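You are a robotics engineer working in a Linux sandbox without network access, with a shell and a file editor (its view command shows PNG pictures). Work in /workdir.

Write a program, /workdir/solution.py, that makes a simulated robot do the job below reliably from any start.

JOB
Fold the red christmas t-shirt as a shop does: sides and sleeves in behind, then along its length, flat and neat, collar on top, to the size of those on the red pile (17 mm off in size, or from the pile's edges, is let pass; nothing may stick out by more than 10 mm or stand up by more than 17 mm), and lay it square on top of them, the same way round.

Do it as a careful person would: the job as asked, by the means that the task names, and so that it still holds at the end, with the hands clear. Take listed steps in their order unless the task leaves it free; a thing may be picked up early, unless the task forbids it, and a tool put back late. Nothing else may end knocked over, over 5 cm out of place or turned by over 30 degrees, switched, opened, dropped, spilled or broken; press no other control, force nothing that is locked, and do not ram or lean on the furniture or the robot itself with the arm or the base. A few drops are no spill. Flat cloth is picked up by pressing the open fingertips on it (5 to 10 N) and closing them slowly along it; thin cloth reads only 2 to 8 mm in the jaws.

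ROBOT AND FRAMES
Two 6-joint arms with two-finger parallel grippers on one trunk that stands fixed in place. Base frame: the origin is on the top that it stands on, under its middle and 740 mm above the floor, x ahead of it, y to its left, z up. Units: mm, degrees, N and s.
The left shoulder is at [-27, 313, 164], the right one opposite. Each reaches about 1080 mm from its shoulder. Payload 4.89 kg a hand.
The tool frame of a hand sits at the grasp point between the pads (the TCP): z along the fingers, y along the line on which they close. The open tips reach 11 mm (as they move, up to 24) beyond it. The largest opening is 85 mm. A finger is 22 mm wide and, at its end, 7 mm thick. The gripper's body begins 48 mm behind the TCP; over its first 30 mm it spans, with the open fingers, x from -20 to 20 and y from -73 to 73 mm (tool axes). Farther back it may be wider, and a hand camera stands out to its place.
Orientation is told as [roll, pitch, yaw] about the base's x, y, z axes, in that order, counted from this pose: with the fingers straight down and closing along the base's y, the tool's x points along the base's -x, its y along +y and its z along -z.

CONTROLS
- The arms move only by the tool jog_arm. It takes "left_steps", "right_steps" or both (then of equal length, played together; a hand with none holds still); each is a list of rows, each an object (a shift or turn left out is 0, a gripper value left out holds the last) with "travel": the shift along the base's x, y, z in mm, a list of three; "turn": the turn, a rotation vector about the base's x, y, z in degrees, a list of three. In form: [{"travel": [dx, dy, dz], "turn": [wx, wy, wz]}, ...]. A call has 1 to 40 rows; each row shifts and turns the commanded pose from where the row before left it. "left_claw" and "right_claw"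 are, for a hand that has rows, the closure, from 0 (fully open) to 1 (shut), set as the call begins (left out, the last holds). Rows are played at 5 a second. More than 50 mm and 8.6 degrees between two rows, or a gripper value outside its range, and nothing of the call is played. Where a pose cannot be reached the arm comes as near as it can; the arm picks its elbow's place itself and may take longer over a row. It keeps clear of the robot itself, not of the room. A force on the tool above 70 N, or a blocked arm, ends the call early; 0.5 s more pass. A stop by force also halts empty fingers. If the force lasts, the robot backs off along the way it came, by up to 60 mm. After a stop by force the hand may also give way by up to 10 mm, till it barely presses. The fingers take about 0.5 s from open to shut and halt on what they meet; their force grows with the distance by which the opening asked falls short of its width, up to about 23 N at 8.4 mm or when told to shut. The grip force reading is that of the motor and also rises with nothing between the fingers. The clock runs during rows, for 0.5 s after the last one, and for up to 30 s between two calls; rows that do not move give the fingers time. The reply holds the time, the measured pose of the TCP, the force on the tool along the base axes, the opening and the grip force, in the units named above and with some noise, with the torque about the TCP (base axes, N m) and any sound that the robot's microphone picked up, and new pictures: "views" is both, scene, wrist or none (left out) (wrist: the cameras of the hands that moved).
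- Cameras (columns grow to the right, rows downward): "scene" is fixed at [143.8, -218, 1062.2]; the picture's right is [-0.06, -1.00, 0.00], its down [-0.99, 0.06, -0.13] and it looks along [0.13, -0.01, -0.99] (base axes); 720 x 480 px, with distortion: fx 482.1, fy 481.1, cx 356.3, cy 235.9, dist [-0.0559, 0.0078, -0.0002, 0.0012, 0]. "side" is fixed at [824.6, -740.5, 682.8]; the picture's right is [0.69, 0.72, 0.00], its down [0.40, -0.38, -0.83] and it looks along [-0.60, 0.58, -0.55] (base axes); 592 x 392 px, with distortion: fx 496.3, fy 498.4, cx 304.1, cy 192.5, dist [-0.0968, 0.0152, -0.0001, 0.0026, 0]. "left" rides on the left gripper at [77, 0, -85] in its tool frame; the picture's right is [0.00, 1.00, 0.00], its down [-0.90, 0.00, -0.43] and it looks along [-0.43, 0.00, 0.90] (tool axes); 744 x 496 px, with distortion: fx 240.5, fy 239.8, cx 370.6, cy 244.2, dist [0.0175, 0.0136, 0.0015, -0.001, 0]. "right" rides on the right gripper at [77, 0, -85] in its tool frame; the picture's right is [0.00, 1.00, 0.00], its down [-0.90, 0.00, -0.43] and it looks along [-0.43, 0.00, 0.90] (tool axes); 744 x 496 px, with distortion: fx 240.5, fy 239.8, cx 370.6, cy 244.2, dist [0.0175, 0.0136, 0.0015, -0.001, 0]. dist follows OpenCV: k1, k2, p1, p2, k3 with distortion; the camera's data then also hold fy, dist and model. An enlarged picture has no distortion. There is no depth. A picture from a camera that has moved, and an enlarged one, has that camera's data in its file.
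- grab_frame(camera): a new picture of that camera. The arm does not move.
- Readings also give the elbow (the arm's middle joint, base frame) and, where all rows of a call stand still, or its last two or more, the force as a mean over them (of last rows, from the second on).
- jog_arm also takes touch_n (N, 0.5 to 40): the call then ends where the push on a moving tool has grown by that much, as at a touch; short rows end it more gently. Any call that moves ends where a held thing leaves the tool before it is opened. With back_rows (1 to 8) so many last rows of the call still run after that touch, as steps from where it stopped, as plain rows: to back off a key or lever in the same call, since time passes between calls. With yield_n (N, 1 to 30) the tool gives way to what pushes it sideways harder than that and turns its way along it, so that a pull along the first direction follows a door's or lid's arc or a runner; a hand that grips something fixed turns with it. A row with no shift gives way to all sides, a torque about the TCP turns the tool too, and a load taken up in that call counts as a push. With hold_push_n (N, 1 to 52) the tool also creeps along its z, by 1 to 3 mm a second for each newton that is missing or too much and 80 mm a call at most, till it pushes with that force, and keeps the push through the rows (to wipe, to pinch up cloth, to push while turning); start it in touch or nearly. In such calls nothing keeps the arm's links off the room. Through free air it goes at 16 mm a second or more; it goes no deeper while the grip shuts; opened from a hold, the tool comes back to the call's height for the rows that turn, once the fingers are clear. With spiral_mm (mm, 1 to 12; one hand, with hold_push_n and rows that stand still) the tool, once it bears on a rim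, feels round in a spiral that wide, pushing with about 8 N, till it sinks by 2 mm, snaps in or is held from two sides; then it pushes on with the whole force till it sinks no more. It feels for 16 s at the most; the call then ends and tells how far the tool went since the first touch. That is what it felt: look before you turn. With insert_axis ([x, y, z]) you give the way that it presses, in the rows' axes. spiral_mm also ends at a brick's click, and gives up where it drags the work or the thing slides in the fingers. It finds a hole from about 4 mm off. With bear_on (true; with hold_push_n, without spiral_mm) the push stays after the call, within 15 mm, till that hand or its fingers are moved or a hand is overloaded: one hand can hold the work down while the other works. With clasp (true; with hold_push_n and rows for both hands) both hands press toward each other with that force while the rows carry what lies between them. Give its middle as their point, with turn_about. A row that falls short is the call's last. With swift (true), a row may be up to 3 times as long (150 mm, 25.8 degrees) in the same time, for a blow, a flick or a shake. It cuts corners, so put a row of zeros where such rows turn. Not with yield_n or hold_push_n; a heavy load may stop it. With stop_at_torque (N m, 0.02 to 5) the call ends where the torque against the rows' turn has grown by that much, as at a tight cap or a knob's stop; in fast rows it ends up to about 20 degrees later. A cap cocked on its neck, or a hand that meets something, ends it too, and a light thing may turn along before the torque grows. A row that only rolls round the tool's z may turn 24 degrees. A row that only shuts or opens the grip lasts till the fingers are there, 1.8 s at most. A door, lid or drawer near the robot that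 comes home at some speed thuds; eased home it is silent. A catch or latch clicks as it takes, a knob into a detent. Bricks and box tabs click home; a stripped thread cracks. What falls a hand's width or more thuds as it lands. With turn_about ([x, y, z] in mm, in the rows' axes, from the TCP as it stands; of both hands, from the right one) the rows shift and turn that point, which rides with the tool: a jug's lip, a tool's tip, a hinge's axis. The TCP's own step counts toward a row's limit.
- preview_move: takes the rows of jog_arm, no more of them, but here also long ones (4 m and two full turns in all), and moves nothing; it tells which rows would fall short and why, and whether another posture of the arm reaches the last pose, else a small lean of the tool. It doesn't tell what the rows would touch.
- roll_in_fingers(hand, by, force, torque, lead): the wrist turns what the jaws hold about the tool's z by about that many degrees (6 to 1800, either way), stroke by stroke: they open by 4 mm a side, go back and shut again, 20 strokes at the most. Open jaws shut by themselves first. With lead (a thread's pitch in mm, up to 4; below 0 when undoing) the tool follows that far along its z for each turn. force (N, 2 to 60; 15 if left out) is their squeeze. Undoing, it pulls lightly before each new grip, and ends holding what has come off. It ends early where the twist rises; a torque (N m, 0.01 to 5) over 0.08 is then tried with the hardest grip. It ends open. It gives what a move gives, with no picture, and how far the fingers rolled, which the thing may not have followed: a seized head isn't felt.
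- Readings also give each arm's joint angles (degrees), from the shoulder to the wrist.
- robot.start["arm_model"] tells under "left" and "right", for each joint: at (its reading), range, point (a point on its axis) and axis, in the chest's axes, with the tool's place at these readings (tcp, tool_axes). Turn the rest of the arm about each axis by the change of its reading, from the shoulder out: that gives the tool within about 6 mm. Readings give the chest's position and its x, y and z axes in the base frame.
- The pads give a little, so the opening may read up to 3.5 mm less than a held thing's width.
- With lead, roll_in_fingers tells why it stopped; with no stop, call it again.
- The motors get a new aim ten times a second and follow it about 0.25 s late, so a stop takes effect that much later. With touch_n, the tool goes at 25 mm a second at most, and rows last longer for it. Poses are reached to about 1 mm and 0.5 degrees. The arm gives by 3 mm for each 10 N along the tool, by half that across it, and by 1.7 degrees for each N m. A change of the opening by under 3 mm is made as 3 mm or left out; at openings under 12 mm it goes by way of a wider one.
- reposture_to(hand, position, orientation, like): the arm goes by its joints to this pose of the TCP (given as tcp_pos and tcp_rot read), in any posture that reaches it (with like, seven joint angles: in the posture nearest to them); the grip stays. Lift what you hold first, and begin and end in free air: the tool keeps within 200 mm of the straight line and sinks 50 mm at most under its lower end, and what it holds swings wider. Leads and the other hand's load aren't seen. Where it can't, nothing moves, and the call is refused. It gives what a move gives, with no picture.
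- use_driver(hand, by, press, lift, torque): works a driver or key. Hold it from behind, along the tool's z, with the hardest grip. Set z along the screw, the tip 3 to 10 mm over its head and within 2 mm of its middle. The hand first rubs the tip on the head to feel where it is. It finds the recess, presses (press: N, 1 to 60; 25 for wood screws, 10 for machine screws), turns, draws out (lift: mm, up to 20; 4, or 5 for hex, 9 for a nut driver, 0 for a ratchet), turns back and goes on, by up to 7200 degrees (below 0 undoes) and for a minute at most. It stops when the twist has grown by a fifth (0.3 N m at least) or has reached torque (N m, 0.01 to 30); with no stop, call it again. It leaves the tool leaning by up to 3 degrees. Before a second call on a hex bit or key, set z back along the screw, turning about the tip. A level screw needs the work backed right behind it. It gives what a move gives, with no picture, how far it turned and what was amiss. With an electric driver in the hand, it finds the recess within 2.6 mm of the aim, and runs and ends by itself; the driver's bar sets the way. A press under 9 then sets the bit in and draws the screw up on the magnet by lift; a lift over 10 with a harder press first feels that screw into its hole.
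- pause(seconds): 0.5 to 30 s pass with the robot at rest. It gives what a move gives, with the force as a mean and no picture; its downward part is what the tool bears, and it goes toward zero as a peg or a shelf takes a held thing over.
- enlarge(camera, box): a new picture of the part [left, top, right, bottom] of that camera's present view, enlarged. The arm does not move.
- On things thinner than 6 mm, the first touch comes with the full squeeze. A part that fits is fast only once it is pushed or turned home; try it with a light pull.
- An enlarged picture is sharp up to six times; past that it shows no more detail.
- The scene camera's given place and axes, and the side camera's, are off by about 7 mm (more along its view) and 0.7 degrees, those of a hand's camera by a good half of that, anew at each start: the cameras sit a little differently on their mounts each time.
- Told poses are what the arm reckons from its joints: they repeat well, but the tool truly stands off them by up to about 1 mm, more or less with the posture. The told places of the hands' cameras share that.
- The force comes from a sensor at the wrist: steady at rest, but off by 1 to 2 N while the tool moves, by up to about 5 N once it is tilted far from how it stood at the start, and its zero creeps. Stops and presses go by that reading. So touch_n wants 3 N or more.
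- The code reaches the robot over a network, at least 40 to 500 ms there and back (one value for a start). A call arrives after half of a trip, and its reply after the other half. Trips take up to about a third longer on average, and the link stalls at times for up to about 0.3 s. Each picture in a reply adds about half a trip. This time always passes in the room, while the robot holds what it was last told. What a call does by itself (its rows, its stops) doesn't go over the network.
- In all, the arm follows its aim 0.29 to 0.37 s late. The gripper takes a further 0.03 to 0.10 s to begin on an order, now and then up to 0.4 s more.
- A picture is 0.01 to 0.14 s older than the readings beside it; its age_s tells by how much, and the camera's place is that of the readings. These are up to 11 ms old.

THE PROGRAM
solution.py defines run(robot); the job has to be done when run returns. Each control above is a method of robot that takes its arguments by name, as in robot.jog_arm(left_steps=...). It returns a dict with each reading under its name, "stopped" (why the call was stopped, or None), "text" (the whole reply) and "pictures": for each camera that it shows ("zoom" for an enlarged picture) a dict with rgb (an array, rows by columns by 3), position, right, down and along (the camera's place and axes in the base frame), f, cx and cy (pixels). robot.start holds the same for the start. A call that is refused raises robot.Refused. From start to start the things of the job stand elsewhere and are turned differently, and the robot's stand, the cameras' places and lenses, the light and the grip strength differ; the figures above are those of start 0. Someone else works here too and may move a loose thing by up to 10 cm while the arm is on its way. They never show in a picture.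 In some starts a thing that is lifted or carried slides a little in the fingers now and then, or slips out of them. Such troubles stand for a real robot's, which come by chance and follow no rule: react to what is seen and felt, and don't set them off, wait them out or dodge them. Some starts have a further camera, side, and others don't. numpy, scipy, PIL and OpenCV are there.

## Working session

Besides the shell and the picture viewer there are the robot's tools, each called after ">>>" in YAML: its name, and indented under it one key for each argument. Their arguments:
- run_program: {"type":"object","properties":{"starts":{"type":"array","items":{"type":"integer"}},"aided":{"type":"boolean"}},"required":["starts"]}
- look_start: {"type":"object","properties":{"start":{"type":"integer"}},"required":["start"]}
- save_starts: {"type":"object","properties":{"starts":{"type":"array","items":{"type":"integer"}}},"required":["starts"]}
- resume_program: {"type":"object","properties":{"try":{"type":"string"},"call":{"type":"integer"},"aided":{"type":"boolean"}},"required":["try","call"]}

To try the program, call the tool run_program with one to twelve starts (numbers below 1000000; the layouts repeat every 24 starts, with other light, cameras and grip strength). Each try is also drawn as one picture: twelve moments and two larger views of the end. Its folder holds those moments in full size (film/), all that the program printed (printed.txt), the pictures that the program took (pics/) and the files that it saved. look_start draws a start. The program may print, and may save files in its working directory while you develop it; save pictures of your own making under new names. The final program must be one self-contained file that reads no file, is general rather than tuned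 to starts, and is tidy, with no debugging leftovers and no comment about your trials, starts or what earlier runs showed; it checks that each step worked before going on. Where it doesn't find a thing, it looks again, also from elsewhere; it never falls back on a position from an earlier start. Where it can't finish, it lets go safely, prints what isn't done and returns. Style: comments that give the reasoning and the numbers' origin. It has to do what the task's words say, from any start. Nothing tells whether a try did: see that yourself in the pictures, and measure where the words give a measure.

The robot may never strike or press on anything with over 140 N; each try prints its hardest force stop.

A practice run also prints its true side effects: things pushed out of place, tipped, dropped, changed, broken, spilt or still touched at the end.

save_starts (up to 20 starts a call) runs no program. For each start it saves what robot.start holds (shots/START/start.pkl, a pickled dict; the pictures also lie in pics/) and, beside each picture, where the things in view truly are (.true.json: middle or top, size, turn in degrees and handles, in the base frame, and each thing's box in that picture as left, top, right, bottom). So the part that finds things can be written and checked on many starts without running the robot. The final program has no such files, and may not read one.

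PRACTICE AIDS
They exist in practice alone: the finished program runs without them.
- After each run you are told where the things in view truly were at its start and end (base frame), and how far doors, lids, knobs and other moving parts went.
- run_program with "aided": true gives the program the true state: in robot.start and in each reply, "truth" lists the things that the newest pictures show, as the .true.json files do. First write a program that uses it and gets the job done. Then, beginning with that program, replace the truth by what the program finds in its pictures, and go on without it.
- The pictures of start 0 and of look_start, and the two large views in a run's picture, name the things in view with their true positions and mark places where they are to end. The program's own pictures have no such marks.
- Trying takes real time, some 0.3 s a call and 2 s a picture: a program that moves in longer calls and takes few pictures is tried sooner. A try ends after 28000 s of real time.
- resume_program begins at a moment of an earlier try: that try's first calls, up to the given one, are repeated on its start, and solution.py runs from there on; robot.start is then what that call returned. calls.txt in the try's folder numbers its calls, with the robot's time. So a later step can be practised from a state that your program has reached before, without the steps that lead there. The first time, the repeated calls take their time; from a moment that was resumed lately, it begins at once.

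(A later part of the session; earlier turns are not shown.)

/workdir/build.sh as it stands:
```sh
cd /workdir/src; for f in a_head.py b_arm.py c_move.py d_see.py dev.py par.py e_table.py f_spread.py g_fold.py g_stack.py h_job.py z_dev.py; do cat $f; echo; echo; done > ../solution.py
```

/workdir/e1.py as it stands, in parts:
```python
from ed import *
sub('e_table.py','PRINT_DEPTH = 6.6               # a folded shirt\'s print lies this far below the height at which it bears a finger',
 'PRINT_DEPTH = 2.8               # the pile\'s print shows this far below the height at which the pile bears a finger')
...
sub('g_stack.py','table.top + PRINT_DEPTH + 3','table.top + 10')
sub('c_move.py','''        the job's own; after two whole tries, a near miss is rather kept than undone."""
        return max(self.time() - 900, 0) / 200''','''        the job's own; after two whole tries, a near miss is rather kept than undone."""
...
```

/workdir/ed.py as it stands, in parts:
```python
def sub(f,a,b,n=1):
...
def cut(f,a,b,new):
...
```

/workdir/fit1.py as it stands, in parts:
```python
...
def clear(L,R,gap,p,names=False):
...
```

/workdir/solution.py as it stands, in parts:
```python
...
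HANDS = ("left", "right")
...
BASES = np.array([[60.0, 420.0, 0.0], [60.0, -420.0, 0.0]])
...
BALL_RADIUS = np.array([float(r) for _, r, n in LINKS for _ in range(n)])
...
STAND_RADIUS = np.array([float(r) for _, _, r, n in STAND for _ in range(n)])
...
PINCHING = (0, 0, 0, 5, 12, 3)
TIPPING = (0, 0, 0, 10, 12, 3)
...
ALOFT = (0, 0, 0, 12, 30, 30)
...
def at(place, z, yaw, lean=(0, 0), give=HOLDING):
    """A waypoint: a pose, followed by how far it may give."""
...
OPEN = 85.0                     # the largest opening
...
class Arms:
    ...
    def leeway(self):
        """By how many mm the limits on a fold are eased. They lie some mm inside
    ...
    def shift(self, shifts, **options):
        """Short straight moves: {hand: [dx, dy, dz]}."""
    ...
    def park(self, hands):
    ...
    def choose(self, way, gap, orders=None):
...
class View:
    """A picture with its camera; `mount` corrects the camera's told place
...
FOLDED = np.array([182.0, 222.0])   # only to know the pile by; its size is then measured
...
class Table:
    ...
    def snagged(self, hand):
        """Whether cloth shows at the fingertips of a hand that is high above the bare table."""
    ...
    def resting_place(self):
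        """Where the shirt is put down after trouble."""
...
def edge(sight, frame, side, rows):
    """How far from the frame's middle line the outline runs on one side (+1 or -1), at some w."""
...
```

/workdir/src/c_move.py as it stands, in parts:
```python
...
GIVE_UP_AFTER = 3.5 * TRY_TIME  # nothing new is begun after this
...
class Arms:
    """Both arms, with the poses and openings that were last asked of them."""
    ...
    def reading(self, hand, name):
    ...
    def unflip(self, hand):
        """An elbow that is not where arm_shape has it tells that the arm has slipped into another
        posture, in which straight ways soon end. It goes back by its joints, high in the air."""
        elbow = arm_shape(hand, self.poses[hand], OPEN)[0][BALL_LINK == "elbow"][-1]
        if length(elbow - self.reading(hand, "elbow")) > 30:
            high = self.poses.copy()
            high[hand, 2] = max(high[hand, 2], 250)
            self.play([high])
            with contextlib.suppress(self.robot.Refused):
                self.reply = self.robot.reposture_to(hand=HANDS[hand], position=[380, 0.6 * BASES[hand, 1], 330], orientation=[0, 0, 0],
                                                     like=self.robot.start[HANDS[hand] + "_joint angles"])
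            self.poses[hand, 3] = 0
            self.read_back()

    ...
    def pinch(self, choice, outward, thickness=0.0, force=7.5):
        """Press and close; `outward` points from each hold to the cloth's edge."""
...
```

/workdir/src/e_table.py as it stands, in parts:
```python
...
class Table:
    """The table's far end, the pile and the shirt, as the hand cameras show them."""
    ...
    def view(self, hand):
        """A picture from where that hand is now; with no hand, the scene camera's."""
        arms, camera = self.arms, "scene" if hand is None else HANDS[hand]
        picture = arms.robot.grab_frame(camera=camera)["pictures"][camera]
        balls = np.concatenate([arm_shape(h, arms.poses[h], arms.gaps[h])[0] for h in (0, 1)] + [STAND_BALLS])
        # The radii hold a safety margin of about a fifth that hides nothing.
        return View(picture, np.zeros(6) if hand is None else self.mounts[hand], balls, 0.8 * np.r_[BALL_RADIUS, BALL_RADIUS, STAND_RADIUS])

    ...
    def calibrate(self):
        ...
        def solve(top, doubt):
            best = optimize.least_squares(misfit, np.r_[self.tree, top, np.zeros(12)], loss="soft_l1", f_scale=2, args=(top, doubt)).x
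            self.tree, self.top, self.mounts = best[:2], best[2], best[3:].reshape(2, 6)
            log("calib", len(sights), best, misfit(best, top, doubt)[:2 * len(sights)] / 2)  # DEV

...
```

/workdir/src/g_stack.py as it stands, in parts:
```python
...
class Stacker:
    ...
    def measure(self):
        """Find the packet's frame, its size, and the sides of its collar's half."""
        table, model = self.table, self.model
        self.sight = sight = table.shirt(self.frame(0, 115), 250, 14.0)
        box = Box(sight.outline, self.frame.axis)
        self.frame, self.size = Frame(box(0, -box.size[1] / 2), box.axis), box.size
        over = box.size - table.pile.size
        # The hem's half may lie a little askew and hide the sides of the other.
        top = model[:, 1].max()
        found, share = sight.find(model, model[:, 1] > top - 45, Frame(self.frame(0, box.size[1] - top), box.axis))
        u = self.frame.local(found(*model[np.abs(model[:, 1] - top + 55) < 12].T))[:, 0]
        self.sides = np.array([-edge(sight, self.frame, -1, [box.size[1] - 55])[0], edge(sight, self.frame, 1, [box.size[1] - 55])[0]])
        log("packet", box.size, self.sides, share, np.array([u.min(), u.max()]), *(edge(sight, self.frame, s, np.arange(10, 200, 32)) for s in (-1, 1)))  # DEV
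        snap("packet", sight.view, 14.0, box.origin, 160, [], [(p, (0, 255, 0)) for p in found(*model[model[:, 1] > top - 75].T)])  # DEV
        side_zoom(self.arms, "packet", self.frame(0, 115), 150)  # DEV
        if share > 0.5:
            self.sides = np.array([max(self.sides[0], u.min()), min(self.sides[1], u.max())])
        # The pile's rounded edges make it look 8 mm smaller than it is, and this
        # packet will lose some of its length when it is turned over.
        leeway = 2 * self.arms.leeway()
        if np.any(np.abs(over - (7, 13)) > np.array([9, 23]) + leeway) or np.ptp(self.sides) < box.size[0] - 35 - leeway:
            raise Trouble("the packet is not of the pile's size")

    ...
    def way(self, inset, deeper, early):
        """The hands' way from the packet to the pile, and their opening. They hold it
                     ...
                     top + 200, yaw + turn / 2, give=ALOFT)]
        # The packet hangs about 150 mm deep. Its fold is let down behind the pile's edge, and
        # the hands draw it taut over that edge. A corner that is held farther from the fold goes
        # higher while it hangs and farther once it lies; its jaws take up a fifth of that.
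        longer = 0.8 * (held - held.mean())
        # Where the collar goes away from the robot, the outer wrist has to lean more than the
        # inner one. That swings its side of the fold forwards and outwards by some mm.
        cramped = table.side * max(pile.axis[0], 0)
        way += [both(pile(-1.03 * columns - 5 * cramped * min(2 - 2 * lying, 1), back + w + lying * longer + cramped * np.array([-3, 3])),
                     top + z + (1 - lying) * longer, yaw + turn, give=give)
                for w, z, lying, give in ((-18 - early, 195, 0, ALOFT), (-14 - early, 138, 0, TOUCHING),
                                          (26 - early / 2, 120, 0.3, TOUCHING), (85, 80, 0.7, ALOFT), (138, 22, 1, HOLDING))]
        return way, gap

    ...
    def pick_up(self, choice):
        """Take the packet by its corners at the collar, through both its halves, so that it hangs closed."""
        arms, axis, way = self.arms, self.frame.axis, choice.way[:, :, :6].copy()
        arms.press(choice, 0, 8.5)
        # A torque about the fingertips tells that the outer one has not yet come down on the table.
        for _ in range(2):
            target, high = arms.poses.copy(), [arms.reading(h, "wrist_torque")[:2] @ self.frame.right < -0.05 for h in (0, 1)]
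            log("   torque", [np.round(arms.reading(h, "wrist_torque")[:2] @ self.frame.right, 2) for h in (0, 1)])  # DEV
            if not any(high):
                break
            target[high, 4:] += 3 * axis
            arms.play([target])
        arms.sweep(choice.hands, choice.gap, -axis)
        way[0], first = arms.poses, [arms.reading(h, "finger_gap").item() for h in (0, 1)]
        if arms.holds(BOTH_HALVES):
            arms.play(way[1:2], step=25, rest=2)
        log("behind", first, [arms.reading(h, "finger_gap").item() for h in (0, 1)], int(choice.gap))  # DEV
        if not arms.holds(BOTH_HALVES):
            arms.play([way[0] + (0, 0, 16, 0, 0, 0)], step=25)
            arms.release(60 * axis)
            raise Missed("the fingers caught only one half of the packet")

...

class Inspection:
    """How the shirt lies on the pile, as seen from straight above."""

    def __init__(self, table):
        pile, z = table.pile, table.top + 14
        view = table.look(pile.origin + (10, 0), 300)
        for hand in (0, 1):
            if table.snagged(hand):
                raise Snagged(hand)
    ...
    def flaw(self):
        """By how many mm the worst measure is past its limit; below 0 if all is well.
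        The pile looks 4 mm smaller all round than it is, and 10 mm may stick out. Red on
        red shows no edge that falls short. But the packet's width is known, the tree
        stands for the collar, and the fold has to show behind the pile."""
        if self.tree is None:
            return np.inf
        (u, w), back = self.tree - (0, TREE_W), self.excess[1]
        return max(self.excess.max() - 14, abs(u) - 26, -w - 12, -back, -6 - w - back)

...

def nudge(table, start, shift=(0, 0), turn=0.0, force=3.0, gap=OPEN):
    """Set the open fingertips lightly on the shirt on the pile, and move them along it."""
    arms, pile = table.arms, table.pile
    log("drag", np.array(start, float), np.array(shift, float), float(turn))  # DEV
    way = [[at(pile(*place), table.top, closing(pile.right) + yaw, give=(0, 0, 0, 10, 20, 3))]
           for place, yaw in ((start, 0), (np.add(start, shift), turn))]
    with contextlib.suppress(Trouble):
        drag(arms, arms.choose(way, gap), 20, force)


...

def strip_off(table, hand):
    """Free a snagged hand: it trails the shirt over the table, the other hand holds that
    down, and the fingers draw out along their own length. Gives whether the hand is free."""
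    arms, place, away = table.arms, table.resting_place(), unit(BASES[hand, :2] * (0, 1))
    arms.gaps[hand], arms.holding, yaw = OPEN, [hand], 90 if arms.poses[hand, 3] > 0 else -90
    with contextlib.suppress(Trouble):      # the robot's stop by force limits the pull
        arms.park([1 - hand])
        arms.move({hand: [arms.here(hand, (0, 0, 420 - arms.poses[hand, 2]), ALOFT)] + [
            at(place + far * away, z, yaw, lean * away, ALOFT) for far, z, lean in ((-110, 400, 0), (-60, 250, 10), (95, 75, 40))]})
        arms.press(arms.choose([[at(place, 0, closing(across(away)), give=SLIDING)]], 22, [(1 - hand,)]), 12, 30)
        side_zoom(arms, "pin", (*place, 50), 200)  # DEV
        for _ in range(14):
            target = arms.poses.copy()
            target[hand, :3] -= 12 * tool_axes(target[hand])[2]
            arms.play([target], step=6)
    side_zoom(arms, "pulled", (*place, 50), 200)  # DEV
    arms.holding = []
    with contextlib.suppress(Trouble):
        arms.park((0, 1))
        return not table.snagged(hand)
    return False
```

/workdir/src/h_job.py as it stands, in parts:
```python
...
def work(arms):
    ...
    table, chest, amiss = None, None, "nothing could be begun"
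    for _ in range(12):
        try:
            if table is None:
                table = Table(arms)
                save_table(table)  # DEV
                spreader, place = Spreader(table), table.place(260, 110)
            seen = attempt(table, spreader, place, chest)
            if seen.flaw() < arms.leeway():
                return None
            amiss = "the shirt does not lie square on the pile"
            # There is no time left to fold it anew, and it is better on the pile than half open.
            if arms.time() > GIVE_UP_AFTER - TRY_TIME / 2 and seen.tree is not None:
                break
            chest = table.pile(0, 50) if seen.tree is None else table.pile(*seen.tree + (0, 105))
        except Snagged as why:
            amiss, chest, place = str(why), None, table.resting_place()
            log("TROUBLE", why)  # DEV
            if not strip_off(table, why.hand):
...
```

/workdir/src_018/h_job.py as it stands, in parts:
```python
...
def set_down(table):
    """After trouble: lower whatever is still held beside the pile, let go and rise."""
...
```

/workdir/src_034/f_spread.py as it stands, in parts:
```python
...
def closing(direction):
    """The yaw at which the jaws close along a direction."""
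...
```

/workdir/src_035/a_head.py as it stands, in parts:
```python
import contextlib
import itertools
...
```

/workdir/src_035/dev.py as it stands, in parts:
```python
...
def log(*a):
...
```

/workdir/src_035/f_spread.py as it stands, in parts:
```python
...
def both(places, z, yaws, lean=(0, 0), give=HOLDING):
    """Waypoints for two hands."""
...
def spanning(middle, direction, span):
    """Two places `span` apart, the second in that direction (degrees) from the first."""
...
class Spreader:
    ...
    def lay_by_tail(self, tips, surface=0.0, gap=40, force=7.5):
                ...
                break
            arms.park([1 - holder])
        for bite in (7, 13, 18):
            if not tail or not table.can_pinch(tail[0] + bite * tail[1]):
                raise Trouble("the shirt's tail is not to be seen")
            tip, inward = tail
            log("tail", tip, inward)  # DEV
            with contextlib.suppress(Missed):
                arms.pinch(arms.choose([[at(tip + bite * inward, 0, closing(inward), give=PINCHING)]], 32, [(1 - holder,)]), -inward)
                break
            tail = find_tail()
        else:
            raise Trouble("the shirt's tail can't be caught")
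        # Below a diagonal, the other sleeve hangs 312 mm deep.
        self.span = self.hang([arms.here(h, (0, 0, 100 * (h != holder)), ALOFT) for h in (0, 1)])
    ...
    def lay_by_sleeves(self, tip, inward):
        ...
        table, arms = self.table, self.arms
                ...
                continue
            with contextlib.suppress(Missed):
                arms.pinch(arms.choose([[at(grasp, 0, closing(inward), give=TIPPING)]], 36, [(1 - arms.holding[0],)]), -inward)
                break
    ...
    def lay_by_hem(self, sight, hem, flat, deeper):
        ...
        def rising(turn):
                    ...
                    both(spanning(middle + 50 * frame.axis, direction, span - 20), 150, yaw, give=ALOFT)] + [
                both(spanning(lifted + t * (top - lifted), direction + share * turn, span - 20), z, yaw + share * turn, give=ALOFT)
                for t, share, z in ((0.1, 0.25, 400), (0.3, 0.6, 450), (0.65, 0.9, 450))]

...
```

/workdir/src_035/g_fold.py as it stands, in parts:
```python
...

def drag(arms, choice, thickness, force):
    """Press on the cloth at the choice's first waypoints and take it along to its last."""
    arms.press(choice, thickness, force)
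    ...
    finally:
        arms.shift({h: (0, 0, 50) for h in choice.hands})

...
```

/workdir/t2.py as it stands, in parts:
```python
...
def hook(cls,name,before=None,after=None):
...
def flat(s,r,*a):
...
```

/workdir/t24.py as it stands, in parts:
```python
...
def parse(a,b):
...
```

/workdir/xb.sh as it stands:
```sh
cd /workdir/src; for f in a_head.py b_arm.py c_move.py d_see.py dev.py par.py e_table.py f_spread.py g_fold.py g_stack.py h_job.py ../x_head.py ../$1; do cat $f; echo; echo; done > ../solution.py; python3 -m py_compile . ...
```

View /workdir/v/m.png

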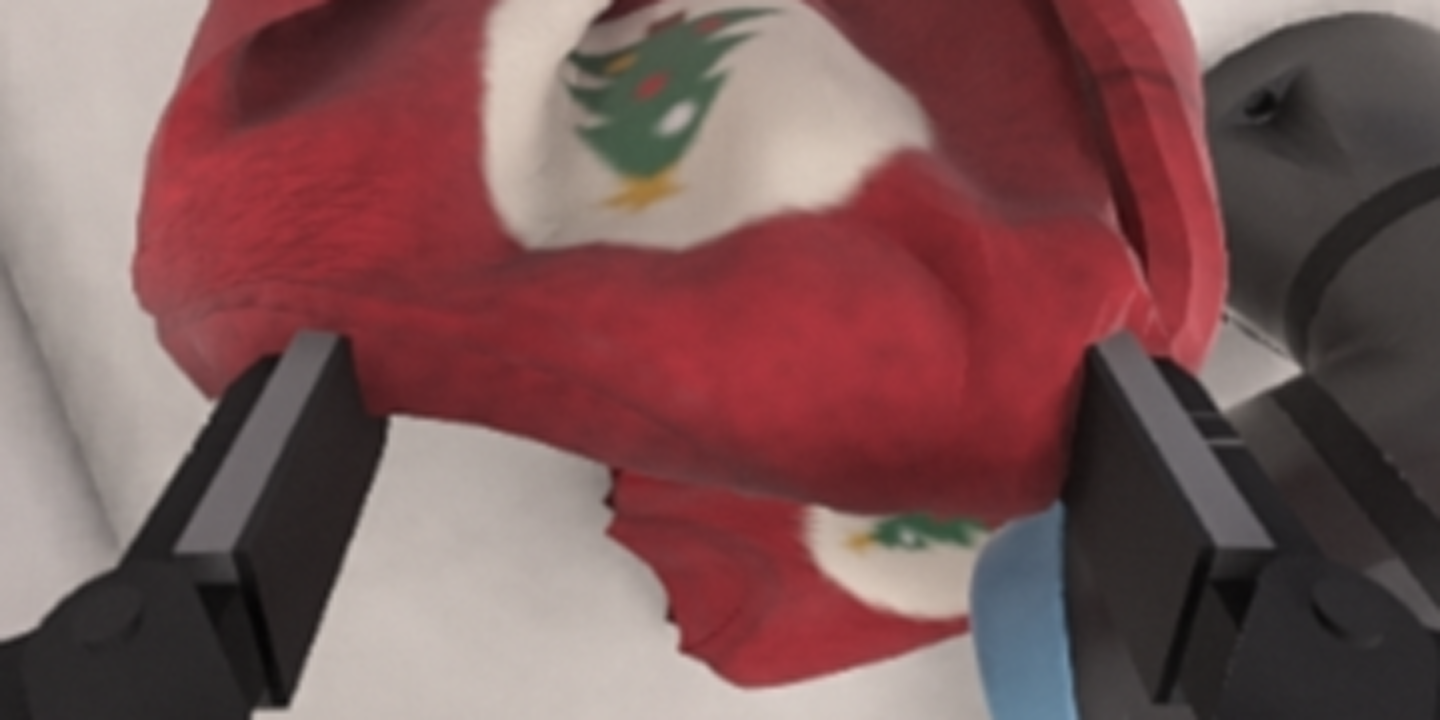

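```bash
cd /workdir; grep -v "^    T" runs/034_start188/log.txt | awk '/ 37[6-9]\.[0-9] \|/{p=1} / 396\.[0-9] \|/{p=0} p' | sed -E 's/\| \[340,567[^|]*//' | cut -c1-150 | head -30; echo; grep -v "^    T" runs/034_start168/log.txt | awk '/^inspect/{n++} n>=1' | grep -E "^(inspect|drag|TRUTH|   nudge/drag)" | cut -c1-150 | head -40
```

```text
   __init__/look 376.4 | [381,-224,300,0,15,0] F[0,0,0] 85.1/0
inspect [5.5, 13.3, 9.2, -2] [[5.6, -75.8]] 6.8 -6.9 [1, -45.7, 2.2]
snap 22 final top 78.0
TRUTH corners [[-89, -113], [89, -105], [83, 76], [-95, 79]] thick 36.0 neck [22.7, 88.6] pile err [0.16, 1.86] 0.59
drag [-10.3, 29.2] [0, 26.6] 0.0
choice 0.1 [1]
   drag/press 380.0 | [289,-204,80,21,1,1] F[0,0,0] 85.1/0
   drag/press 381.3 | [289,-204,50,21,1,1] F[0,0,0] 85.1/0
   drag/press 382.3 | [289,-204,49,21,1,1] F[0,0,0] 85.1/0
   drag/press 383.4 | [289,-204,46,21,1,1] F[0,0,0] 85.1/0
   drag/press 384.5 | [289,-204,43,21,1,1] F[0,0,0] 85.1/0
   drag/press 385.5 | [289,-204,40,21,1,1] F[0,-1,1] 85.1/0
   drag/press 386.6 | [289,-204,37,21,1,1] F[-1,-1,4] 85.1/0
   nudge/drag 388.0 | [314,-194,37,21,0,0] F[-3,-2,4] 85.1/0
   nudge/drag 389.4 | [314,-194,87,21,0,0] F[0,0,-1] 84.7/0
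   __init__/look 392.1 | [381,-224,300,0,15,0] F[0,0,-1] 84.7/0
inspect [66, -6, 171, 282] [[1, -53], [72, 94]] 267.6 0.0 [1, 149.7, 129.7]
snap 24 final top 327.0
TRUTH corners [[85, -14], [141, 109], [-14, 175], [-91, 44]] thick 285.0 neck [40.8, 173.5] pile err [0.16, 1.86] 0.59
drag [12, 55] [-28, 0] 0.0
choice 0.1 [1]
   drag/press 395.4 | [322,-215,80,21,0,0] F[0,-2,1] 85.1/0

inspect [1.6, 20.9, 5.7, -7.4] [[-1.3, -98.5]] 29.5 -2.3 [1, -55.8, -1.3]
TRUTH corners [[-86, -125], [88, -124], [79, 57], [-84, 80]] thick 41.0 neck [-6, 65.2] pile err [-1.61, -1.33] 0.05
drag [-3.4, 6.5] [0, 45] 0.0
   nudge/drag 438.7 | [354,657,258,0,4,11] F[0,2,0] 85.2/0 | [85,192,39,26,-6,-3] F[1,0,1] 85.2/0
   nudge/drag 440.5 | [354,657,258,0,4,11] F[0,2,0] 85.2/0 | [85,192,89,26,-6,-3] F[0,0,0] 85.2/0
inspect [2.3, 17, 8.6, -8.1] [[-1.3, -82.6]] 13.6 -3.0 [1, -31.1, 1.6]
TRUTH corners [[-86, -123], [87, -119], [81, 66], [-92, 75]] thick 34.0 neck [-4.8, 81.3] pile err [-1.61, -1.33] 0.05
drag [-4.4, 22.4] [0, 34.4] 0.0
   nudge/drag 465.6 | [366,642,258,0,5,10] F[0,2,-1] 85.2/0 | [81,189,38,26,-5,-3] F[1,1,1] 85.2/0
   nudge/drag 467.4 | [366,642,258,0,5,10] F[-1,2,0] 85.2/0 | [81,189,88,26,-5,-3] F[0,0,-1] 85.2/0
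inspect [1.7, 8.5, 6.8, -5.4] [[-2.3, -68.4]] -0.59 -1.15 [1, -28.9, -0.2]
TRUTH corners [[-88, -116], [85, -115], [80, 69], [-93, 76]] thick 36.0 neck [-4.4, 86.7] pile err [-2.1, -2.2] 0.05
drag [-1.7, 36.6] [0, 18.1] 0.0
   nudge/drag 492.1 | [366,627,259,0,5,10] F[0,2,0] 85.2/0 | [82,193,38,26,-4,-2] F[0,0,1] 85.2/0
   nudge/drag 493.9 | [366,627,259,0,5,10] F[0,2,0] 85.2/0 | [82,193,88,26,-4,-2] F[0,0,-1] 85.2/0
inspect [2.6, 7.9, 6.1, -4] [[-2.7, -67.5]] -1.5 -1.19 [1, -27.7, -0.9]
TRUTH corners [[-89, -114], [86, -114], [77, 73], [-93, 76]] thick 36.0 neck [-4.5, 89] pile err [-2.1, -2.2] 0.05
drag [-1.8, 37.5] [0, 17.1] 0.0
   nudge/drag 520.0 | [352,625,259,0,4,9] F[-1,2,0] 85.2/0 | [82,193,36,26,-5,-3] F[1,0,2] 85.2/0
   nudge/drag 521.8 | [352,625,259,0,4,9] F[-1,2,0] 85.2/0 | [82,193,86,26,-5,-3] F[0,0,0] 85.2/0
inspect [2.6, 7.2, 5.4, -2] [[-2.9, -65.1]] -3.9 -2.5 [1, -90.3, -1.6]
TRUTH corners [[-90, -113], [86, -111], [69, 82], [-92, 77]] thick 37.0 neck [-4.9, 90.3] pile err [-2.1, -2.2] 0.05
drag [-3.7, 39.9] [0, 14.3] 0.0
   nudge/drag 546.2 | [347,621,259,0,4,9] F[0,1,0] 85.2/0 | [83,191,38,26,-5,-3] F[2,1,1] 85.2/0
   nudge/drag 548.0 | [347,621,259,0,4,9] F[0,2,0] 85.2/0 | [83,191,88,26,-5,-3] F[0,0,-1] 85.2/0
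inspect [2.4, 5.9, 5.4, -1.3] [[-3.2, -63]] -5.9 -2.6 [1, -92.6, -1.6]
TRUTH corners [[-90, -113], [86, -109], [68, 83], [-93, 78]] thick 37.0 neck [-5.4, 91.6] pile err [-2.1, -2.2] 0.05
drag [-3.9, 42] [0, 11.9] 0.0
   nudge/drag 573.9 | [349,618,259,0,4,9] F[0,2,-1] 85.2/0 | [83,191,36,26,-5,-3] F[2,1,2] 85.2/0
   nudge/drag 575.7 | [349,618,259,0,4,9] F[-1,2,-1] 85.2/0 | [83,191,86,26,-5,-3] F[0,0,-1] 85.2/0
inspect [-0.3, -1.2, -5.7, -6.7] [[-2.6, -57.3]] 1.22 0.0 [-1, 67.5, -7.3]
TRUTH corners [[-642, -5], [-606, 51], [-777, 224], [-845, 107]] thick 244.0 neck [-736.9, 211.4] pile err [-2.1, -2.2] 0.05
drag [0, 90.7] [0, 4] 0.0
   nudge/drag 601.4 | [355,598,260,0,5,6] F[0,1,0] 85.2/0 | [45,177,33,26,-1,0] F[2,0,3] 85.2/0
   nudge/drag 603.2 | [356,603,260,0,5,6] F[0,1,0] 85.2/0 | [45,177,83,26,-1,0] F[0,0,0] 85.2/0
TRUTH corners [[-205, -43], [47, 85], [29, 153], [-277, 19]] thick 67.0 neck [2.8, 136.7] pile err [-3.3, -2.8] 2.1
drag [0, -85] [0, 0] 0.0
   nudge/drag 624.6 | [206,255,33,27,20,9] F[0,1,-1] 85.2/0 | [340,-567,260,0,8,4] F[0,2,-2] 85.2/0
   nudge/drag 626.4 | [206,255,83,27,25,9] F[0,2,-2] 85.2/0 | [340,-567,260,0,8,4] F[-2,-2,-2] 85.2/0
drag [0, -82] [0, 0] 0.0
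```

```bash
cd /workdir; sed -n '/^def exp/,$p' runs/035_start188/solution.py; sed -n '/^def exp/,$p' runs/036_start188/solution.py; grep -E "^F" runs/03[56]_start188/log.txt | cut -c1-170
```

```text
def exp(arms,table):
    pile=table.pile
    arms.play([arms.poses],rest=4); F(arms,'pressed')
    for dz in (15,15,20):
        t=arms.poses.copy(); t[1,2]+=dz; arms.play([t],rest=5); F(arms,'up')
    for k in range(3):
        arms.play([arms.poses],rest=5); F(arms,'still')
    pic(table,'up50'); side_zoom(arms,'up50',(*pile.origin,70),150)
    # other hand pins the print
    arms.holding=[1]
    ch=arms.choose([[at(pile(0,-45),table.top,closing(pile.right),give=(0,0,0,40,25,5))]],85,[(0,)])
    log('way',ch.way[0,:,:6])
    arms.press(ch,20,10); F(arms,'pinned'); side_zoom(arms,'pinned',(*pile.origin,70),150)
    for k in range(7):
        t=arms.poses.copy(); t[1,2]+=15; arms.play([t],rest=3); F(arms,'pull')
    pic(table,'pulled'); side_zoom(arms,'pulled',(*pile.origin,70),150); log_truth(table)


def exp(arms,table):
    pile=table.pile; low=arms.poses.copy(); up=low.copy(); up[1,2]+=50
    def free(name):
        arms.play([up],rest=2); F(arms,name)
        if TRUTH['top_z']<100: pic(table,'free'); side_zoom(arms,'free',(*pile.origin,70),150); raise Done
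    def raw(rows,**o):
        arms.reply=arms.robot.jog_arm(right_steps=[{'travel':list(map(float,r))} for r in rows],**o); trace_reply(arms)
    back=low.copy(); back[1,:2]-=30*pile.axis
    arms.play([back],step=16); free('reverse')
    arms.play([up],gaps={1:0},rest=4); F(arms,'shut'); pic(table,'shut'); arms.play([up],gaps={1:85},rest=4); free('shut-open')
    arms.play([low]); arms.play([low],gaps={1:0},rest=4); arms.play([low],gaps={1:85},rest=4); free('low shut-open')
    d=low.copy(); d[1,2]-=4; arms.play([d],rest=3); F(arms,'hard'); free('hard press')
    raw([(0,0,-40),(0,0,0),(0,0,100),(0,0,0),(0,0,-100),(0,0,0),(0,0,100),(0,0,0),(0,0,-60)],swift=True); free('shake')
    s=d.copy(); s[1,:2]+=25*pile.right; s2=d.copy(); s2[1,:2]-=25*pile.right; arms.play([d]); arms.play([s,s2,d],step=16); free('rub')
    s=d.copy(); s[1,3]+=40; s2=d.copy(); s2[1,3]-=40; arms.play([d]); arms.play([s,s2,d]); free('twist')
    pic(table,'end'); side_zoom(arms,'end',(*pile.origin,70),150)


runs/035_start188/log.txt:F pressed [-0.5, 0.4, 0.4] [-2.9, -1, 3.5] [0.51, 0.21, 0.18] 85.1 81.0
runs/035_start188/log.txt:F up [-0.1, 0.1, 0.5] [-0.4, -0.4, -0.7] [0.46, 0.26, 0.11] 84.7 81.0
runs/035_start188/log.txt:F up [-0.3, 0.4, 0.6] [-0.6, -0.8, -0.7] [0.51, 0.21, 0.11] 84.7 92.0
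runs/035_start188/log.txt:F up [0, 0.1, 0.6] [-0.2, -0.7, -0.7] [0.49, 0.24, 0.08] 84.7 111.0
runs/035_start188/log.txt:F still [-0.5, 0.3, 0.4] [-0.5, -0.3, -0.5] [0.43, 0.19, 0.08] 84.7 111.0
runs/035_start188/log.txt:F still [0, 0.3, 0.3] [-0.6, -0.2, -0.6] [0.41, 0.19, 0.08] 84.7 111.0
runs/035_start188/log.txt:F still [-0.1, 0.2, 0.2] [-0.6, -0.3, -0.3] [0.44, 0.19, 0.07] 84.7 111.0
runs/035_start188/log.txt:F pinned [0.1, 1.2, 7.2] [-1.3, -0.6, -1] [0.29, -0.61, -0.19] 84.7 114.0
runs/035_start188/log.txt:F pull [1.5, 1.2, 7] [-2.5, -0.9, -2.6] [0.25, -0.61, -0.19] 84.4 128.0
runs/035_start188/log.txt:F pull [2.4, 0.5, 5.3] [-3.5, -1.7, -3.6] [0.39, -0.64, -0.21] 84.0 142.0
runs/035_start188/log.txt:F pull [4.5, 2.2, 7.3] [-5.5, -3, -7.3] [0.28, -0.78, -0.06] 83.2 155.0
runs/035_start188/log.txt:F pull [6.3, 4.8, 10.4] [-6.8, -3.8, -11.2] [0.3, -0.75, -0.06] 82.1 168.0
runs/035_start188/log.txt:F pull [8.5, 4.7, 16] [-9.9, -5.8, -16.7] [0.4, -0.66, -0.07] 81.0 181.0
runs/036_start188/log.txt:F reverse [-0.4, 0.2, 0.4] [-0.2, -0.7, -0.2] [0.45, 0.27, 0.11] 84.7 111.0
runs/036_start188/log.txt:F shut [-0.5, 0.1, 0.5] [-0.5, -0.6, -0.2] [0.42, 0.17, 0.09] 8.9 104.0
runs/036_start188/log.txt:F shut-open [-0.2, 0.1, 0.4] [-0.2, 0, -0.1] [0.37, 0.22, 0.12] 84.7 112.0
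runs/036_start188/log.txt:F low shut-open [-0.2, 0.3, 0.6] [0.1, 0, -0.6] [0.53, 0.26, 0.13] 85.1 101.0
runs/036_start188/log.txt:F hard [-0.3, 0.2, 0.9] [1.3, -1, 32.2] [0.66, 0.39, 0.07] 86.6 81.0
runs/036_start188/log.txt:F hard press [-0.4, 0.4, 0.9] [-0.4, 0, -0.4] [0.51, 0.23, 0.07] 85.1 101.0
runs/036_start188/log.txt:F shake [-0.3, 0.2, 0.5] [-0.5, 0, 0.1] [0.45, 0.19, 0.1] 85.1 100.0
runs/036_start188/log.txt:F rub [-0.3, 0, 0.2] [-0.2, 0.1, -0.3] [0.3, 0.12, -0.02] 85.1 115.0
runs/036_start188/log.txt:F twist [-0.1, 0.2, -0.1] [-0.3, 0.1, -0.9] [0.26, -0.08, -0.15] 85.1 115.0
```

```bash
cd /workdir; cat > e3.py <<'EOF'
from ed import *
cut('g_stack.py','def strip_off(',None,'''def shed(table, hand):
    """Put down a shirt that clings to an open hand, and tell whether it
    has come off. It is not tugged at, for that could tear it."""
    arms = table.arms
    arms.holding = [hand]
    arms.set_down(table.resting_place())
    arms.gaps[hand] = OPEN
    with contextlib.suppress(Trouble):
        arms.park((0, 1))
        return not table.snagged(hand)
    return False
''')
sub('h_job.py','strip_off(','shed(')
sub('g_fold.py','''def drag(arms, choice, thickness, force):
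    """Press on the cloth at the choice's first waypoints and take it along to its last."""''',
'''def drag(arms, choice, thickness, force, wider=0.0):
    """Press on the cloth at the choice's first waypoints and take it along
    to its last. As the jaws rise, they open by `wider`."""''')
sub('g_fold.py','''        arms.shift({h: (0, 0, 50) for h in choice.hands})''','''        arms.shift({h: (0, 0, 50) for h in choice.hands}, gaps={h: choice.gap + wider for h in choice.hands})''')
sub('g_stack.py','''def nudge(table, start, shift=(0, 0), turn=0.0, force=3.0, gap=OPEN):''','''# Cloth may cling to fingertips that have drawn it along, so they keep some travel to let go with.
PULLING_GAP = OPEN - 15


def nudge(table, start, shift=(0, 0), turn=0.0, force=3.0, gap=PULLING_GAP):''')
sub('g_stack.py','''        drag(arms, arms.choose(way, gap), 20, force)''','''        drag(arms, arms.choose(way, gap), 20, force, OPEN - gap if any(shift) else 0)''')
sub('a_head.py','import contextlib','''"""Fold the christmas t-shirt as a shop does and lay it on the red pile.

1. Table:    the hand cameras find the table's end and the pile. The pile's
             printed tree and one touch give the errors of their mounts.
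2. Spreader: the heap is hung up and laid out till it lies flat, face down.
3. Folder:   both sides go in with their sleeves, then the hem goes on the shoulders.
4. Stacker:  the packet is turned over on to the pile, collar on top.
5. square_up: light pulls and pats bring it flush with the pile and flat.

Each step is checked by sight or by the jaws' opening. Where one has failed,
the hands let go, and the work goes on from how the shirt is then seen to lie.
Units are mm, degrees, N and s, in the robot's base frame.
"""
import contextlib''')
sub('h_job.py','''            if seen.flaw() < arms.leeway():
                return None''','''            if seen.flaw() < arms.leeway():
                print("It sticks out by %.0f mm at the most." % max(seen.excess.max() - PILE_BEVEL, 0))
                return None''')
sub('g_stack.py','''class Inspection:''','''PILE_BEVEL = 4.0                # with its rounded edges, the pile looks this much smaller all round than it is


class Inspection:''')
sub('g_stack.py','''        The pile looks 4 mm smaller all round than it is, and 10 mm may stick out. Red on
        red shows no edge that falls short. But the packet's width is known, the tree
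        stands for the collar, and the fold has to show behind the pile."""''','''        The job lets 10 mm stick out and 17 mm fall short. Red on red shows no edge that
        falls short. But the packet's width is known, the tree stands for the collar, and
        the fold has to show behind the pile."""''')
sub('g_stack.py','return max(self.excess.max() - 14,','return max(self.excess.max() - PILE_BEVEL - 10,')
EOF
python3 e3.py
cat > final.py <<'EOF'
import re,ast,builtins
parts=[]
for f in 'a_head b_arm c_move d_see e_table f_spread g_fold g_stack h_job'.split():
    parts.append('\n'.join(l for l in open(f'src/{f}.py').read().split('\n') if not l.rstrip().endswith('# DEV')).strip('\n'))
s='\n\n\n'.join(parts)+'\n'
open('solution.py','w').write(s)
t=ast.parse(s)
loads={n.id for n in ast.walk(t) if isinstance(n,ast.Name) and isinstance(n.ctx,ast.Load)}|{n.attr for n in ast.walk(t) if isinstance(n,ast.Attribute) and isinstance(n.ctx,ast.Load)}
defs={n.id for n in ast.walk(t) if isinstance(n,ast.Name) and not isinstance(n.ctx,ast.Load)}|{n.name for n in ast.walk(t) if isinstance(n,(ast.FunctionDef,ast.ClassDef,ast.ExceptHandler)) and n.name}|{n.arg for n in ast.walk(t) if isinstance(n,ast.arg)}|{(n.asname or n.name) for n in ast.walk(t) if isinstance(n,ast.alias)}
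print('undefined',{n.id for n in ast.walk(t) if isinstance(n,ast.Name) and isinstance(n.ctx,ast.Load)}-defs-set(dir(builtins)))
print('unused',(defs|{n.attr for n in ast.walk(t) if isinstance(n,ast.Attribute) and isinstance(n.ctx,ast.Store)})-loads)
for fn in ast.walk(t):
    if isinstance(fn,ast.FunctionDef):
        L={n.id for n in ast.walk(fn) if isinstance(n,ast.Name) and isinstance(n.ctx,ast.Load)}
        S={n.id for n in ast.walk(fn) if isinstance(n,ast.Name) and isinstance(n.ctx,ast.Store)}|{a.arg for a in fn.args.args}
        if S-L-{'_','self'}: print(fn.name,S-L)
print(len(s.split('\n')),'lines; long:',[(i+1,len(l)) for i,l in enumerate(s.split('\n')) if len(l)>130])
EOF
sh build.sh; (sh dry.sh 16 0); python3 final.py; cat t2.py | head -60
```

```text
EXC 'Fake' object has no attribute 'reposture_to'
16 t 253.5 24.0 cost [0, 0, 0, 0, 6, 2] TROUBLE the shirt is caught on a finger of the left hand
    | carry 19 14 0 0 53 [[-10, -8], [10, -8]] [[-6, -7], [-35, 47]] [[-5, -7], [-19, 41]] [[-5, -6], [-12, 32]] [[-3, -4], [-7, 25]] [80, 82, 81, 82] | aside -7.7 0.66
EXC Traceback (most recent call last):
  File "<string>", line 2150, in work
  File "<string>", line 2138, in attempt
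  File "<string>", line 2093, in square_up
  File "/workdir/t2.py", line 31, in g
  File "<string>", line 2004, in __init__
  File "<string>", line 2189, in run
  File "<string>", line 2180, in run
  File "<string>", line 2162, in work
  File "<string>", line 2120, in shed
  File "<string>", line 628, in set_down
  File "<string>", line 466, in unflip
AttributeError: 'Fake' object has no attribute 'reposture_to'
EXC 'Fake' object has no attribute 'reposture_to'
0 t 269.8 29.7 cost [1, 2, 0, 0, 16, 2, 0, 3] TROUBLE the shirt is not on the pile ['attempt:2138', 'square_up:2093', 'g:31', '__init__:2014']
    | carry 19 14 0 0 41 [[1, -8], [-1, -8]] [[-15, -26], [-4, 13]] [[-26, -29], [-9, 15]] [[-42, -17], [-25, 17]] [[-38, -11], [-24, 17]] [-64, 116, -63, 115] | aside -11.8 13.8
EXC Traceback (most recent call last):
  File "<string>", line 2150, in work
  File "<string>", line 2138, in attempt
  File "<string>", line 2093, in square_up
  File "/workdir/t2.py", line 31, in g
  File "<string>", line 2014, in __init__
Trouble: the shirt is not on the pile
  File "<string>", line 2189, in run
  File "<string>", line 2180, in run
  File "<string>", line 2171, in work
  File "<string>", line 628, in set_down
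  File "<string>", line 466, in unflip
AttributeError: 'Fake' object has no attribute 'reposture_to'
undefined set()
unused {'run', '_', '__call__'}
pick_up {'first', '_'}
2051 lines; long: [(460, 136), (992, 140), (1063, 134), (1306, 133), (1397, 131), (1755, 135), (1800, 138)]
"""dry run: kinematic robot, painted scene, scripted cloth"""
import sys,os,json,numpy as np
from fake import Fake
k=int(sys.argv[1]); os.makedirs(f'/tmp/f_start{k}',exist_ok=True); src=open('solution.py').read(); os.chdir(f'/tmp/f_start{k}'); open('log.txt','w'); os.system('rm -f s*.png')
exec(src); BOTH_HALVES=1; exec(open('/workdir/dbg.py').read())
for a in sys.argv[2:]: P[a.split('=')[0]]=float(a.split('=')[1])
PILES={3:(154,201,117),10:(119,-204,-63),12:(277,292,75),15:(131,-200,-81),17:(106,-210,-87),22:(126,-223,-105),0:(128,219,116),1:(194,184,114),2:(264,175,86),4:(217,195,62),5:(209,-223,-64),6:(308,364,91),7:(218,152,65),8:(145,-207,-95),9:(134,-227,-90),11:(197,-207,-83),13:(176,-175,-72),14:(251,-272,-74),16:(267,-276,-99),18:(81,-209,-75),19:(297,217,88),20:(264,-224,-70),21:(282,212,102),23:(264,-119,-109)}
try: PILES.update({int(a):b for a,b in json.load(open('/workdir/piles.json')).items()})
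except Exception: pass
FA=LAY in (0,1,2,3,4,6,7,12,19,21); END={3:454,12:453,22:658,4:408,13:553,9:606,10:606,15:602,17:605,18:606}.get(LAY,450 if FA else 657)
px,py,pa=PILES[LAY]; PF=Frame((px,py),heading(pa+90.))
R=Fake(LAY); R.start['pictures'].pop('side',None); t=json.load(open(f'/workdir/shots/{LAY}/pics/000_scene.true.json'))['things']; t=[q for q in t if 'christmas' in q['name']]
c=np.array(t[0]['centre'][:2]) if t else np.array([230,-130*np.sign(py)]); CL=[c+heading(np.arange(0,360,30.)+LAY*40)*np.array([130,80,90,95,85,80,120,80,90,95,85,80])[:,None]]
def grab(camera):
    if camera=='scene': return dict(R.st,pictures={'scene':R.start['pictures']['scene']})
    p=dict(R.start['pictures'][camera]); T=Rotation.from_euler('xyz',R.st[camera+'_tcp_rot'],degrees=True).as_matrix()*[-1,1,-1]
    p.update(position=np.array(R.st[camera+'_tcp_pos'])+T@[77,0,-85],right=T@[0,1,0],down=T@unit([-.9,0,-.43]),along=T@unit([-.43,0,.9]))
    im=np.full((496,744,3),200,np.uint8); v=View(p)
    def poly(q,z,col):
        q=resampled(np.array(q,float)); cv2.fillPoly(im,[np.int32(np.stack(v.pixels(q,z),-1)*8)],col,cv2.LINE_AA,3)
    poly([(END,-500),(END+400,-500),(END+400,500),(END,500)],0,(150,160,190) if FA else (240,240,240))
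    for q in CL: poly(q,3,(160,40,50))
    poly(PF(*(FOLDED/2*[[-1,-1],[1,-1],[1,1],[-1,1]]).T),42,(160,40,50)); ring=heading(np.arange(0,360,10.))
    poly(PF(0,-55)+67*ring,42,(220,215,200)); poly(PF(0,-55)+25*ring,42,(40,130,70)); p['rgb']=im
    return dict(R.st,pictures={camera:p})
R.grab_frame=grab
def hook(cls,name,before=None,after=None):
    f=getattr(cls,name)
    def g(s,*a,**k):
        if before: before(s,*a)
        r=f(s,*a,**k)
        if after: after(s,r,*a)
        return r
    setattr(cls,name,g)
def tail(s,choice,*a):
    if not s.holding and len(choice.hands)==1:
        sg=-np.sign(py); b=(sg*PF(*(FOLDED/2*[[-1,-1],[1,-1],[1,1],[-1,1]]).T)[:,1]).max(); x=min(380,END-(100 if FA else 188))
        CL[:]=[np.array([(x,sg*(b+165)),(x+40,sg*(b+230)),(x+40,sg*(b+380)),(x-40,sg*(b+380)),(x-40,sg*(b+230))])]
hook(Arms,'pinch',tail)
def laid(s,r,*a):
    f=Frame((min(END-35,s.table.wall-110,460),r[1]),(-1,0)); CL[:]=[f(*np.array([(160,0),(162,240),(215,290),(-215,290),(-162,240),(-160,0)],float).T)]
hook(Spreader,'lay_towards_robot',after=laid)
S={}
def flat(s,r,*a):
    CL[:]=[s.layout(*PATTERN.T)]; S['lo'],S['hi']=-999,999
hook(Spreader,'lay_by_hem',after=flat)
def paint(f): CL[:]=[f(np.clip(PATTERN[:,0],S['lo'],S['hi']),PATTERN[:,1])]
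def folded(s,r,side,line,*a): S['hi' if side>0 else 'lo']=side*np.mean(line); paint(s.frame)
hook(Folder,'fold_side',after=folded); hook(Folder,'look_again',before=lambda s,f:paint(s.frame))
def packet(s,r,*a): CL[:]=[r(np.clip(PATTERN[:,0],-93,93),np.maximum(PATTERN[:,1]-208,0))]
def remeasure(s): packet(s,s.frame)
hook(Stacker,'measure',before=remeasure)
hook(Folder,'fold_length',after=lambda s,r,*a:packet(s,r[0])); hook(Stacker,'carry',after=lambda *a:CL.clear())

_os=Spreader.other_sleeve; _hem=Sight.hem; N=[0]
def os_(s,sight):
    if not s.arms.holding: return None
    N[0]=1; k=s.arms.holding[0]; return sight.farthest(unit([1,.3*(2*k-1)]),sight.middle,400)
def hem_(s,*f): return _hem(s,*f) if N[0]==2 else None
Spreader.other_sleeve=os_; Sight.hem=hem_
```

```bash
cd /workdir; cat > e4.py <<'EOF'
from ed import *
sub('g_stack.py','''        way[0], first = arms.poses, [arms.reading(h, "finger_gap").item() for h in (0, 1)]''','''        way[0] = arms.poses''')
sub('g_stack.py','log("behind", first, ','log("behind", ')
sub('c_move.py','''                self.reply = self.robot.reposture_to(hand=HANDS[hand], position=[380, 0.6 * BASES[hand, 1], 330], orientation=[0, 0, 0],
                                                     like=self.robot.start[HANDS[hand] + "_joint angles"])''',
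'''                self.reply = self.robot.reposture_to(
                    hand=HANDS[hand], position=[380, 0.6 * BASES[hand, 1], 330], orientation=[0, 0, 0],
                    like=self.robot.start[HANDS[hand] + "_joint angles"])''')
sub('e_table.py','''        return View(picture, np.zeros(6) if hand is None else self.mounts[hand], balls, 0.8 * np.r_[BALL_RADIUS, BALL_RADIUS, STAND_RADIUS])''',
'''        radii = 0.8 * np.r_[BALL_RADIUS, BALL_RADIUS, STAND_RADIUS]
        return View(picture, np.zeros(6) if hand is None else self.mounts[hand], balls, radii)''')
sub('e_table.py','''            best = optimize.least_squares(misfit, np.r_[self.tree, top, np.zeros(12)], loss="soft_l1", f_scale=2, args=(top, doubt)).x''',
'''            first = np.r_[self.tree, top, np.zeros(12)]
            best = optimize.least_squares(misfit, first, loss="soft_l1", f_scale=2, args=(top, doubt)).x''')
sub('f_spread.py','''                arms.pinch(arms.choose([[at(tip + bite * inward, 0, closing(inward), give=PINCHING)]], 32, [(1 - holder,)]), -inward)''',
'''                way = [[at(tip + bite * inward, 0, closing(inward), give=PINCHING)]]
                arms.pinch(arms.choose(way, 32, [(1 - holder,)]), -inward)''')
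sub('f_spread.py','''                arms.pinch(arms.choose([[at(grasp, 0, closing(inward), give=TIPPING)]], 36, [(1 - arms.holding[0],)]), -inward)''',
'''                way = [[at(grasp, 0, closing(inward), give=TIPPING)]]
                arms.pinch(arms.choose(way, 36, [(1 - arms.holding[0],)]), -inward)''')
sub('f_spread.py','''                both(spanning(lifted + t * (top - lifted), direction + share * turn, span - 20), z, yaw + share * turn, give=ALOFT)''',
'''                both(spanning(lifted + t * (top - lifted), direction + share * turn, span - 20),
                     z, yaw + share * turn, give=ALOFT)''')
sub('g_stack.py','''        self.sides = np.array([-edge(sight, self.frame, -1, [box.size[1] - 55])[0], edge(sight, self.frame, 1, [box.size[1] - 55])[0]])''',
'''        self.sides = np.array([side * edge(sight, self.frame, side, [box.size[1] - 55])[0] for side in (-1, 1)])''')
sub('g_stack.py','''        way += [both(pile(-1.03 * columns - 5 * cramped * min(2 - 2 * lying, 1), back + w + lying * longer + cramped * np.array([-3, 3])),''',
'''        way += [both(pile(-1.03 * columns - 5 * cramped * min(2 - 2 * lying, 1),
                          back + w + lying * longer + cramped * np.array([-3, 3])),''')
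EOF
python3 e4.py; python3 final.py; cp solution.py final_039.py; cp -r src src_039
sed -n '60,200p' t2.py
# dry run of the final file's own text, with logging hooks added outside
cat > t3.py <<'EOF'
import sys,re
s=open('/workdir/t2.py').read().replace("src=open('solution.py').read()","src=open('final_039.py').read()+open('src/dev.py').read()+open('src/par.py').read()+'\\n'+open('src/z_dev.py').read()")
s=s.replace("hook(Stacker,'carry',after=lambda *a:CL.clear())","hook(Stacker,'carry',after=lambda *a:CL.__setitem__(slice(None),[PF(*((FOLDED/2+32)*[[-1,-1],[1,-1],[1,1],[-1,1]]).T)])); Table.snagged=lambda s,h:False; Arms.unflip=lambda s,h:None; GIVE_UP_AFTER=100")
s=s.replace("GIVE_UP_AFTER=100","_n=nudge\ndef nudge(t,*a,**k):\n    global GIVE_UP_AFTER; GIVE_UP_AFTER=1; _n(t,*a,**k); print('nudge',np.round(a[0]),t.arms.gaps)")
exec(s)
EOF
OMP_NUM_THREADS=1 python3 t3.py 16 2>&1 | tail -22 | cut -c1-200
```

```text
undefined set()
unused {'__call__', 'run', '_'}
2058 lines; long: []
Spreader.other_sleeve=os_; Sight.hem=hem_
def sl(*a): N[0]=2
hook(Spreader,'lay_by_sleeves',after=sl)
TR=[(15,-105),(15,-58),(-15,-52),(0,-52)]
def insp(s,r,t):
    s.tree=np.array(TR.pop(0) if TR else (0,-52),float)
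hook(Inspection,'__init__',after=insp); Inspection.flaw=lambda s:-1
run(R); L=[l.strip() for l in open('log.txt') if not l.startswith(' ')]
print(k,'t',R.st['time_s'],L[-1].split()[-1],'cost',[round(float(l.split()[1])) for l in L if l.startswith('choice')],*[l[:110] if l.startswith('TROUBLE') else ' '.join(l.split()[:5 if l[1]=='l' else 3 if l[1]=='i' else 4]) for l in L if l.startswith(('TROUBLE',))]); print('   ',*[l for l in L if l.startswith(('carry','aside'))],sep=' | ')
if any(l.startswith('EXC') for l in L): print(open('log.txt').read()[-900:])
nudge [-0.  0.] [30, 85.0]
nudge [ 15. -73.] [30, 85.0]
nudge [-15. -67.] [30, 85.0]
nudge [  0. -67.] [30, 85.0]
nudge [  0. -67.] [30, 85.0]
nudge [  0. -67.] [30, 85.0]
nudge [  0. -67.] [30, 85.0]
nudge [ 0. 96.] [30, 85.0]
nudge [  0 -85] [30, 85.0]
nudge [  0 -82] [30, 30]
nudge [-58 -85] [30, 44]
nudge [ 58 -85] [44, 44]
nudge [  0 -25] [44, 85.0]
It sticks out by 18 mm at the most.
The shirt lies folded and square on the pile.
16 t 488.8 36.3 cost []
   
```

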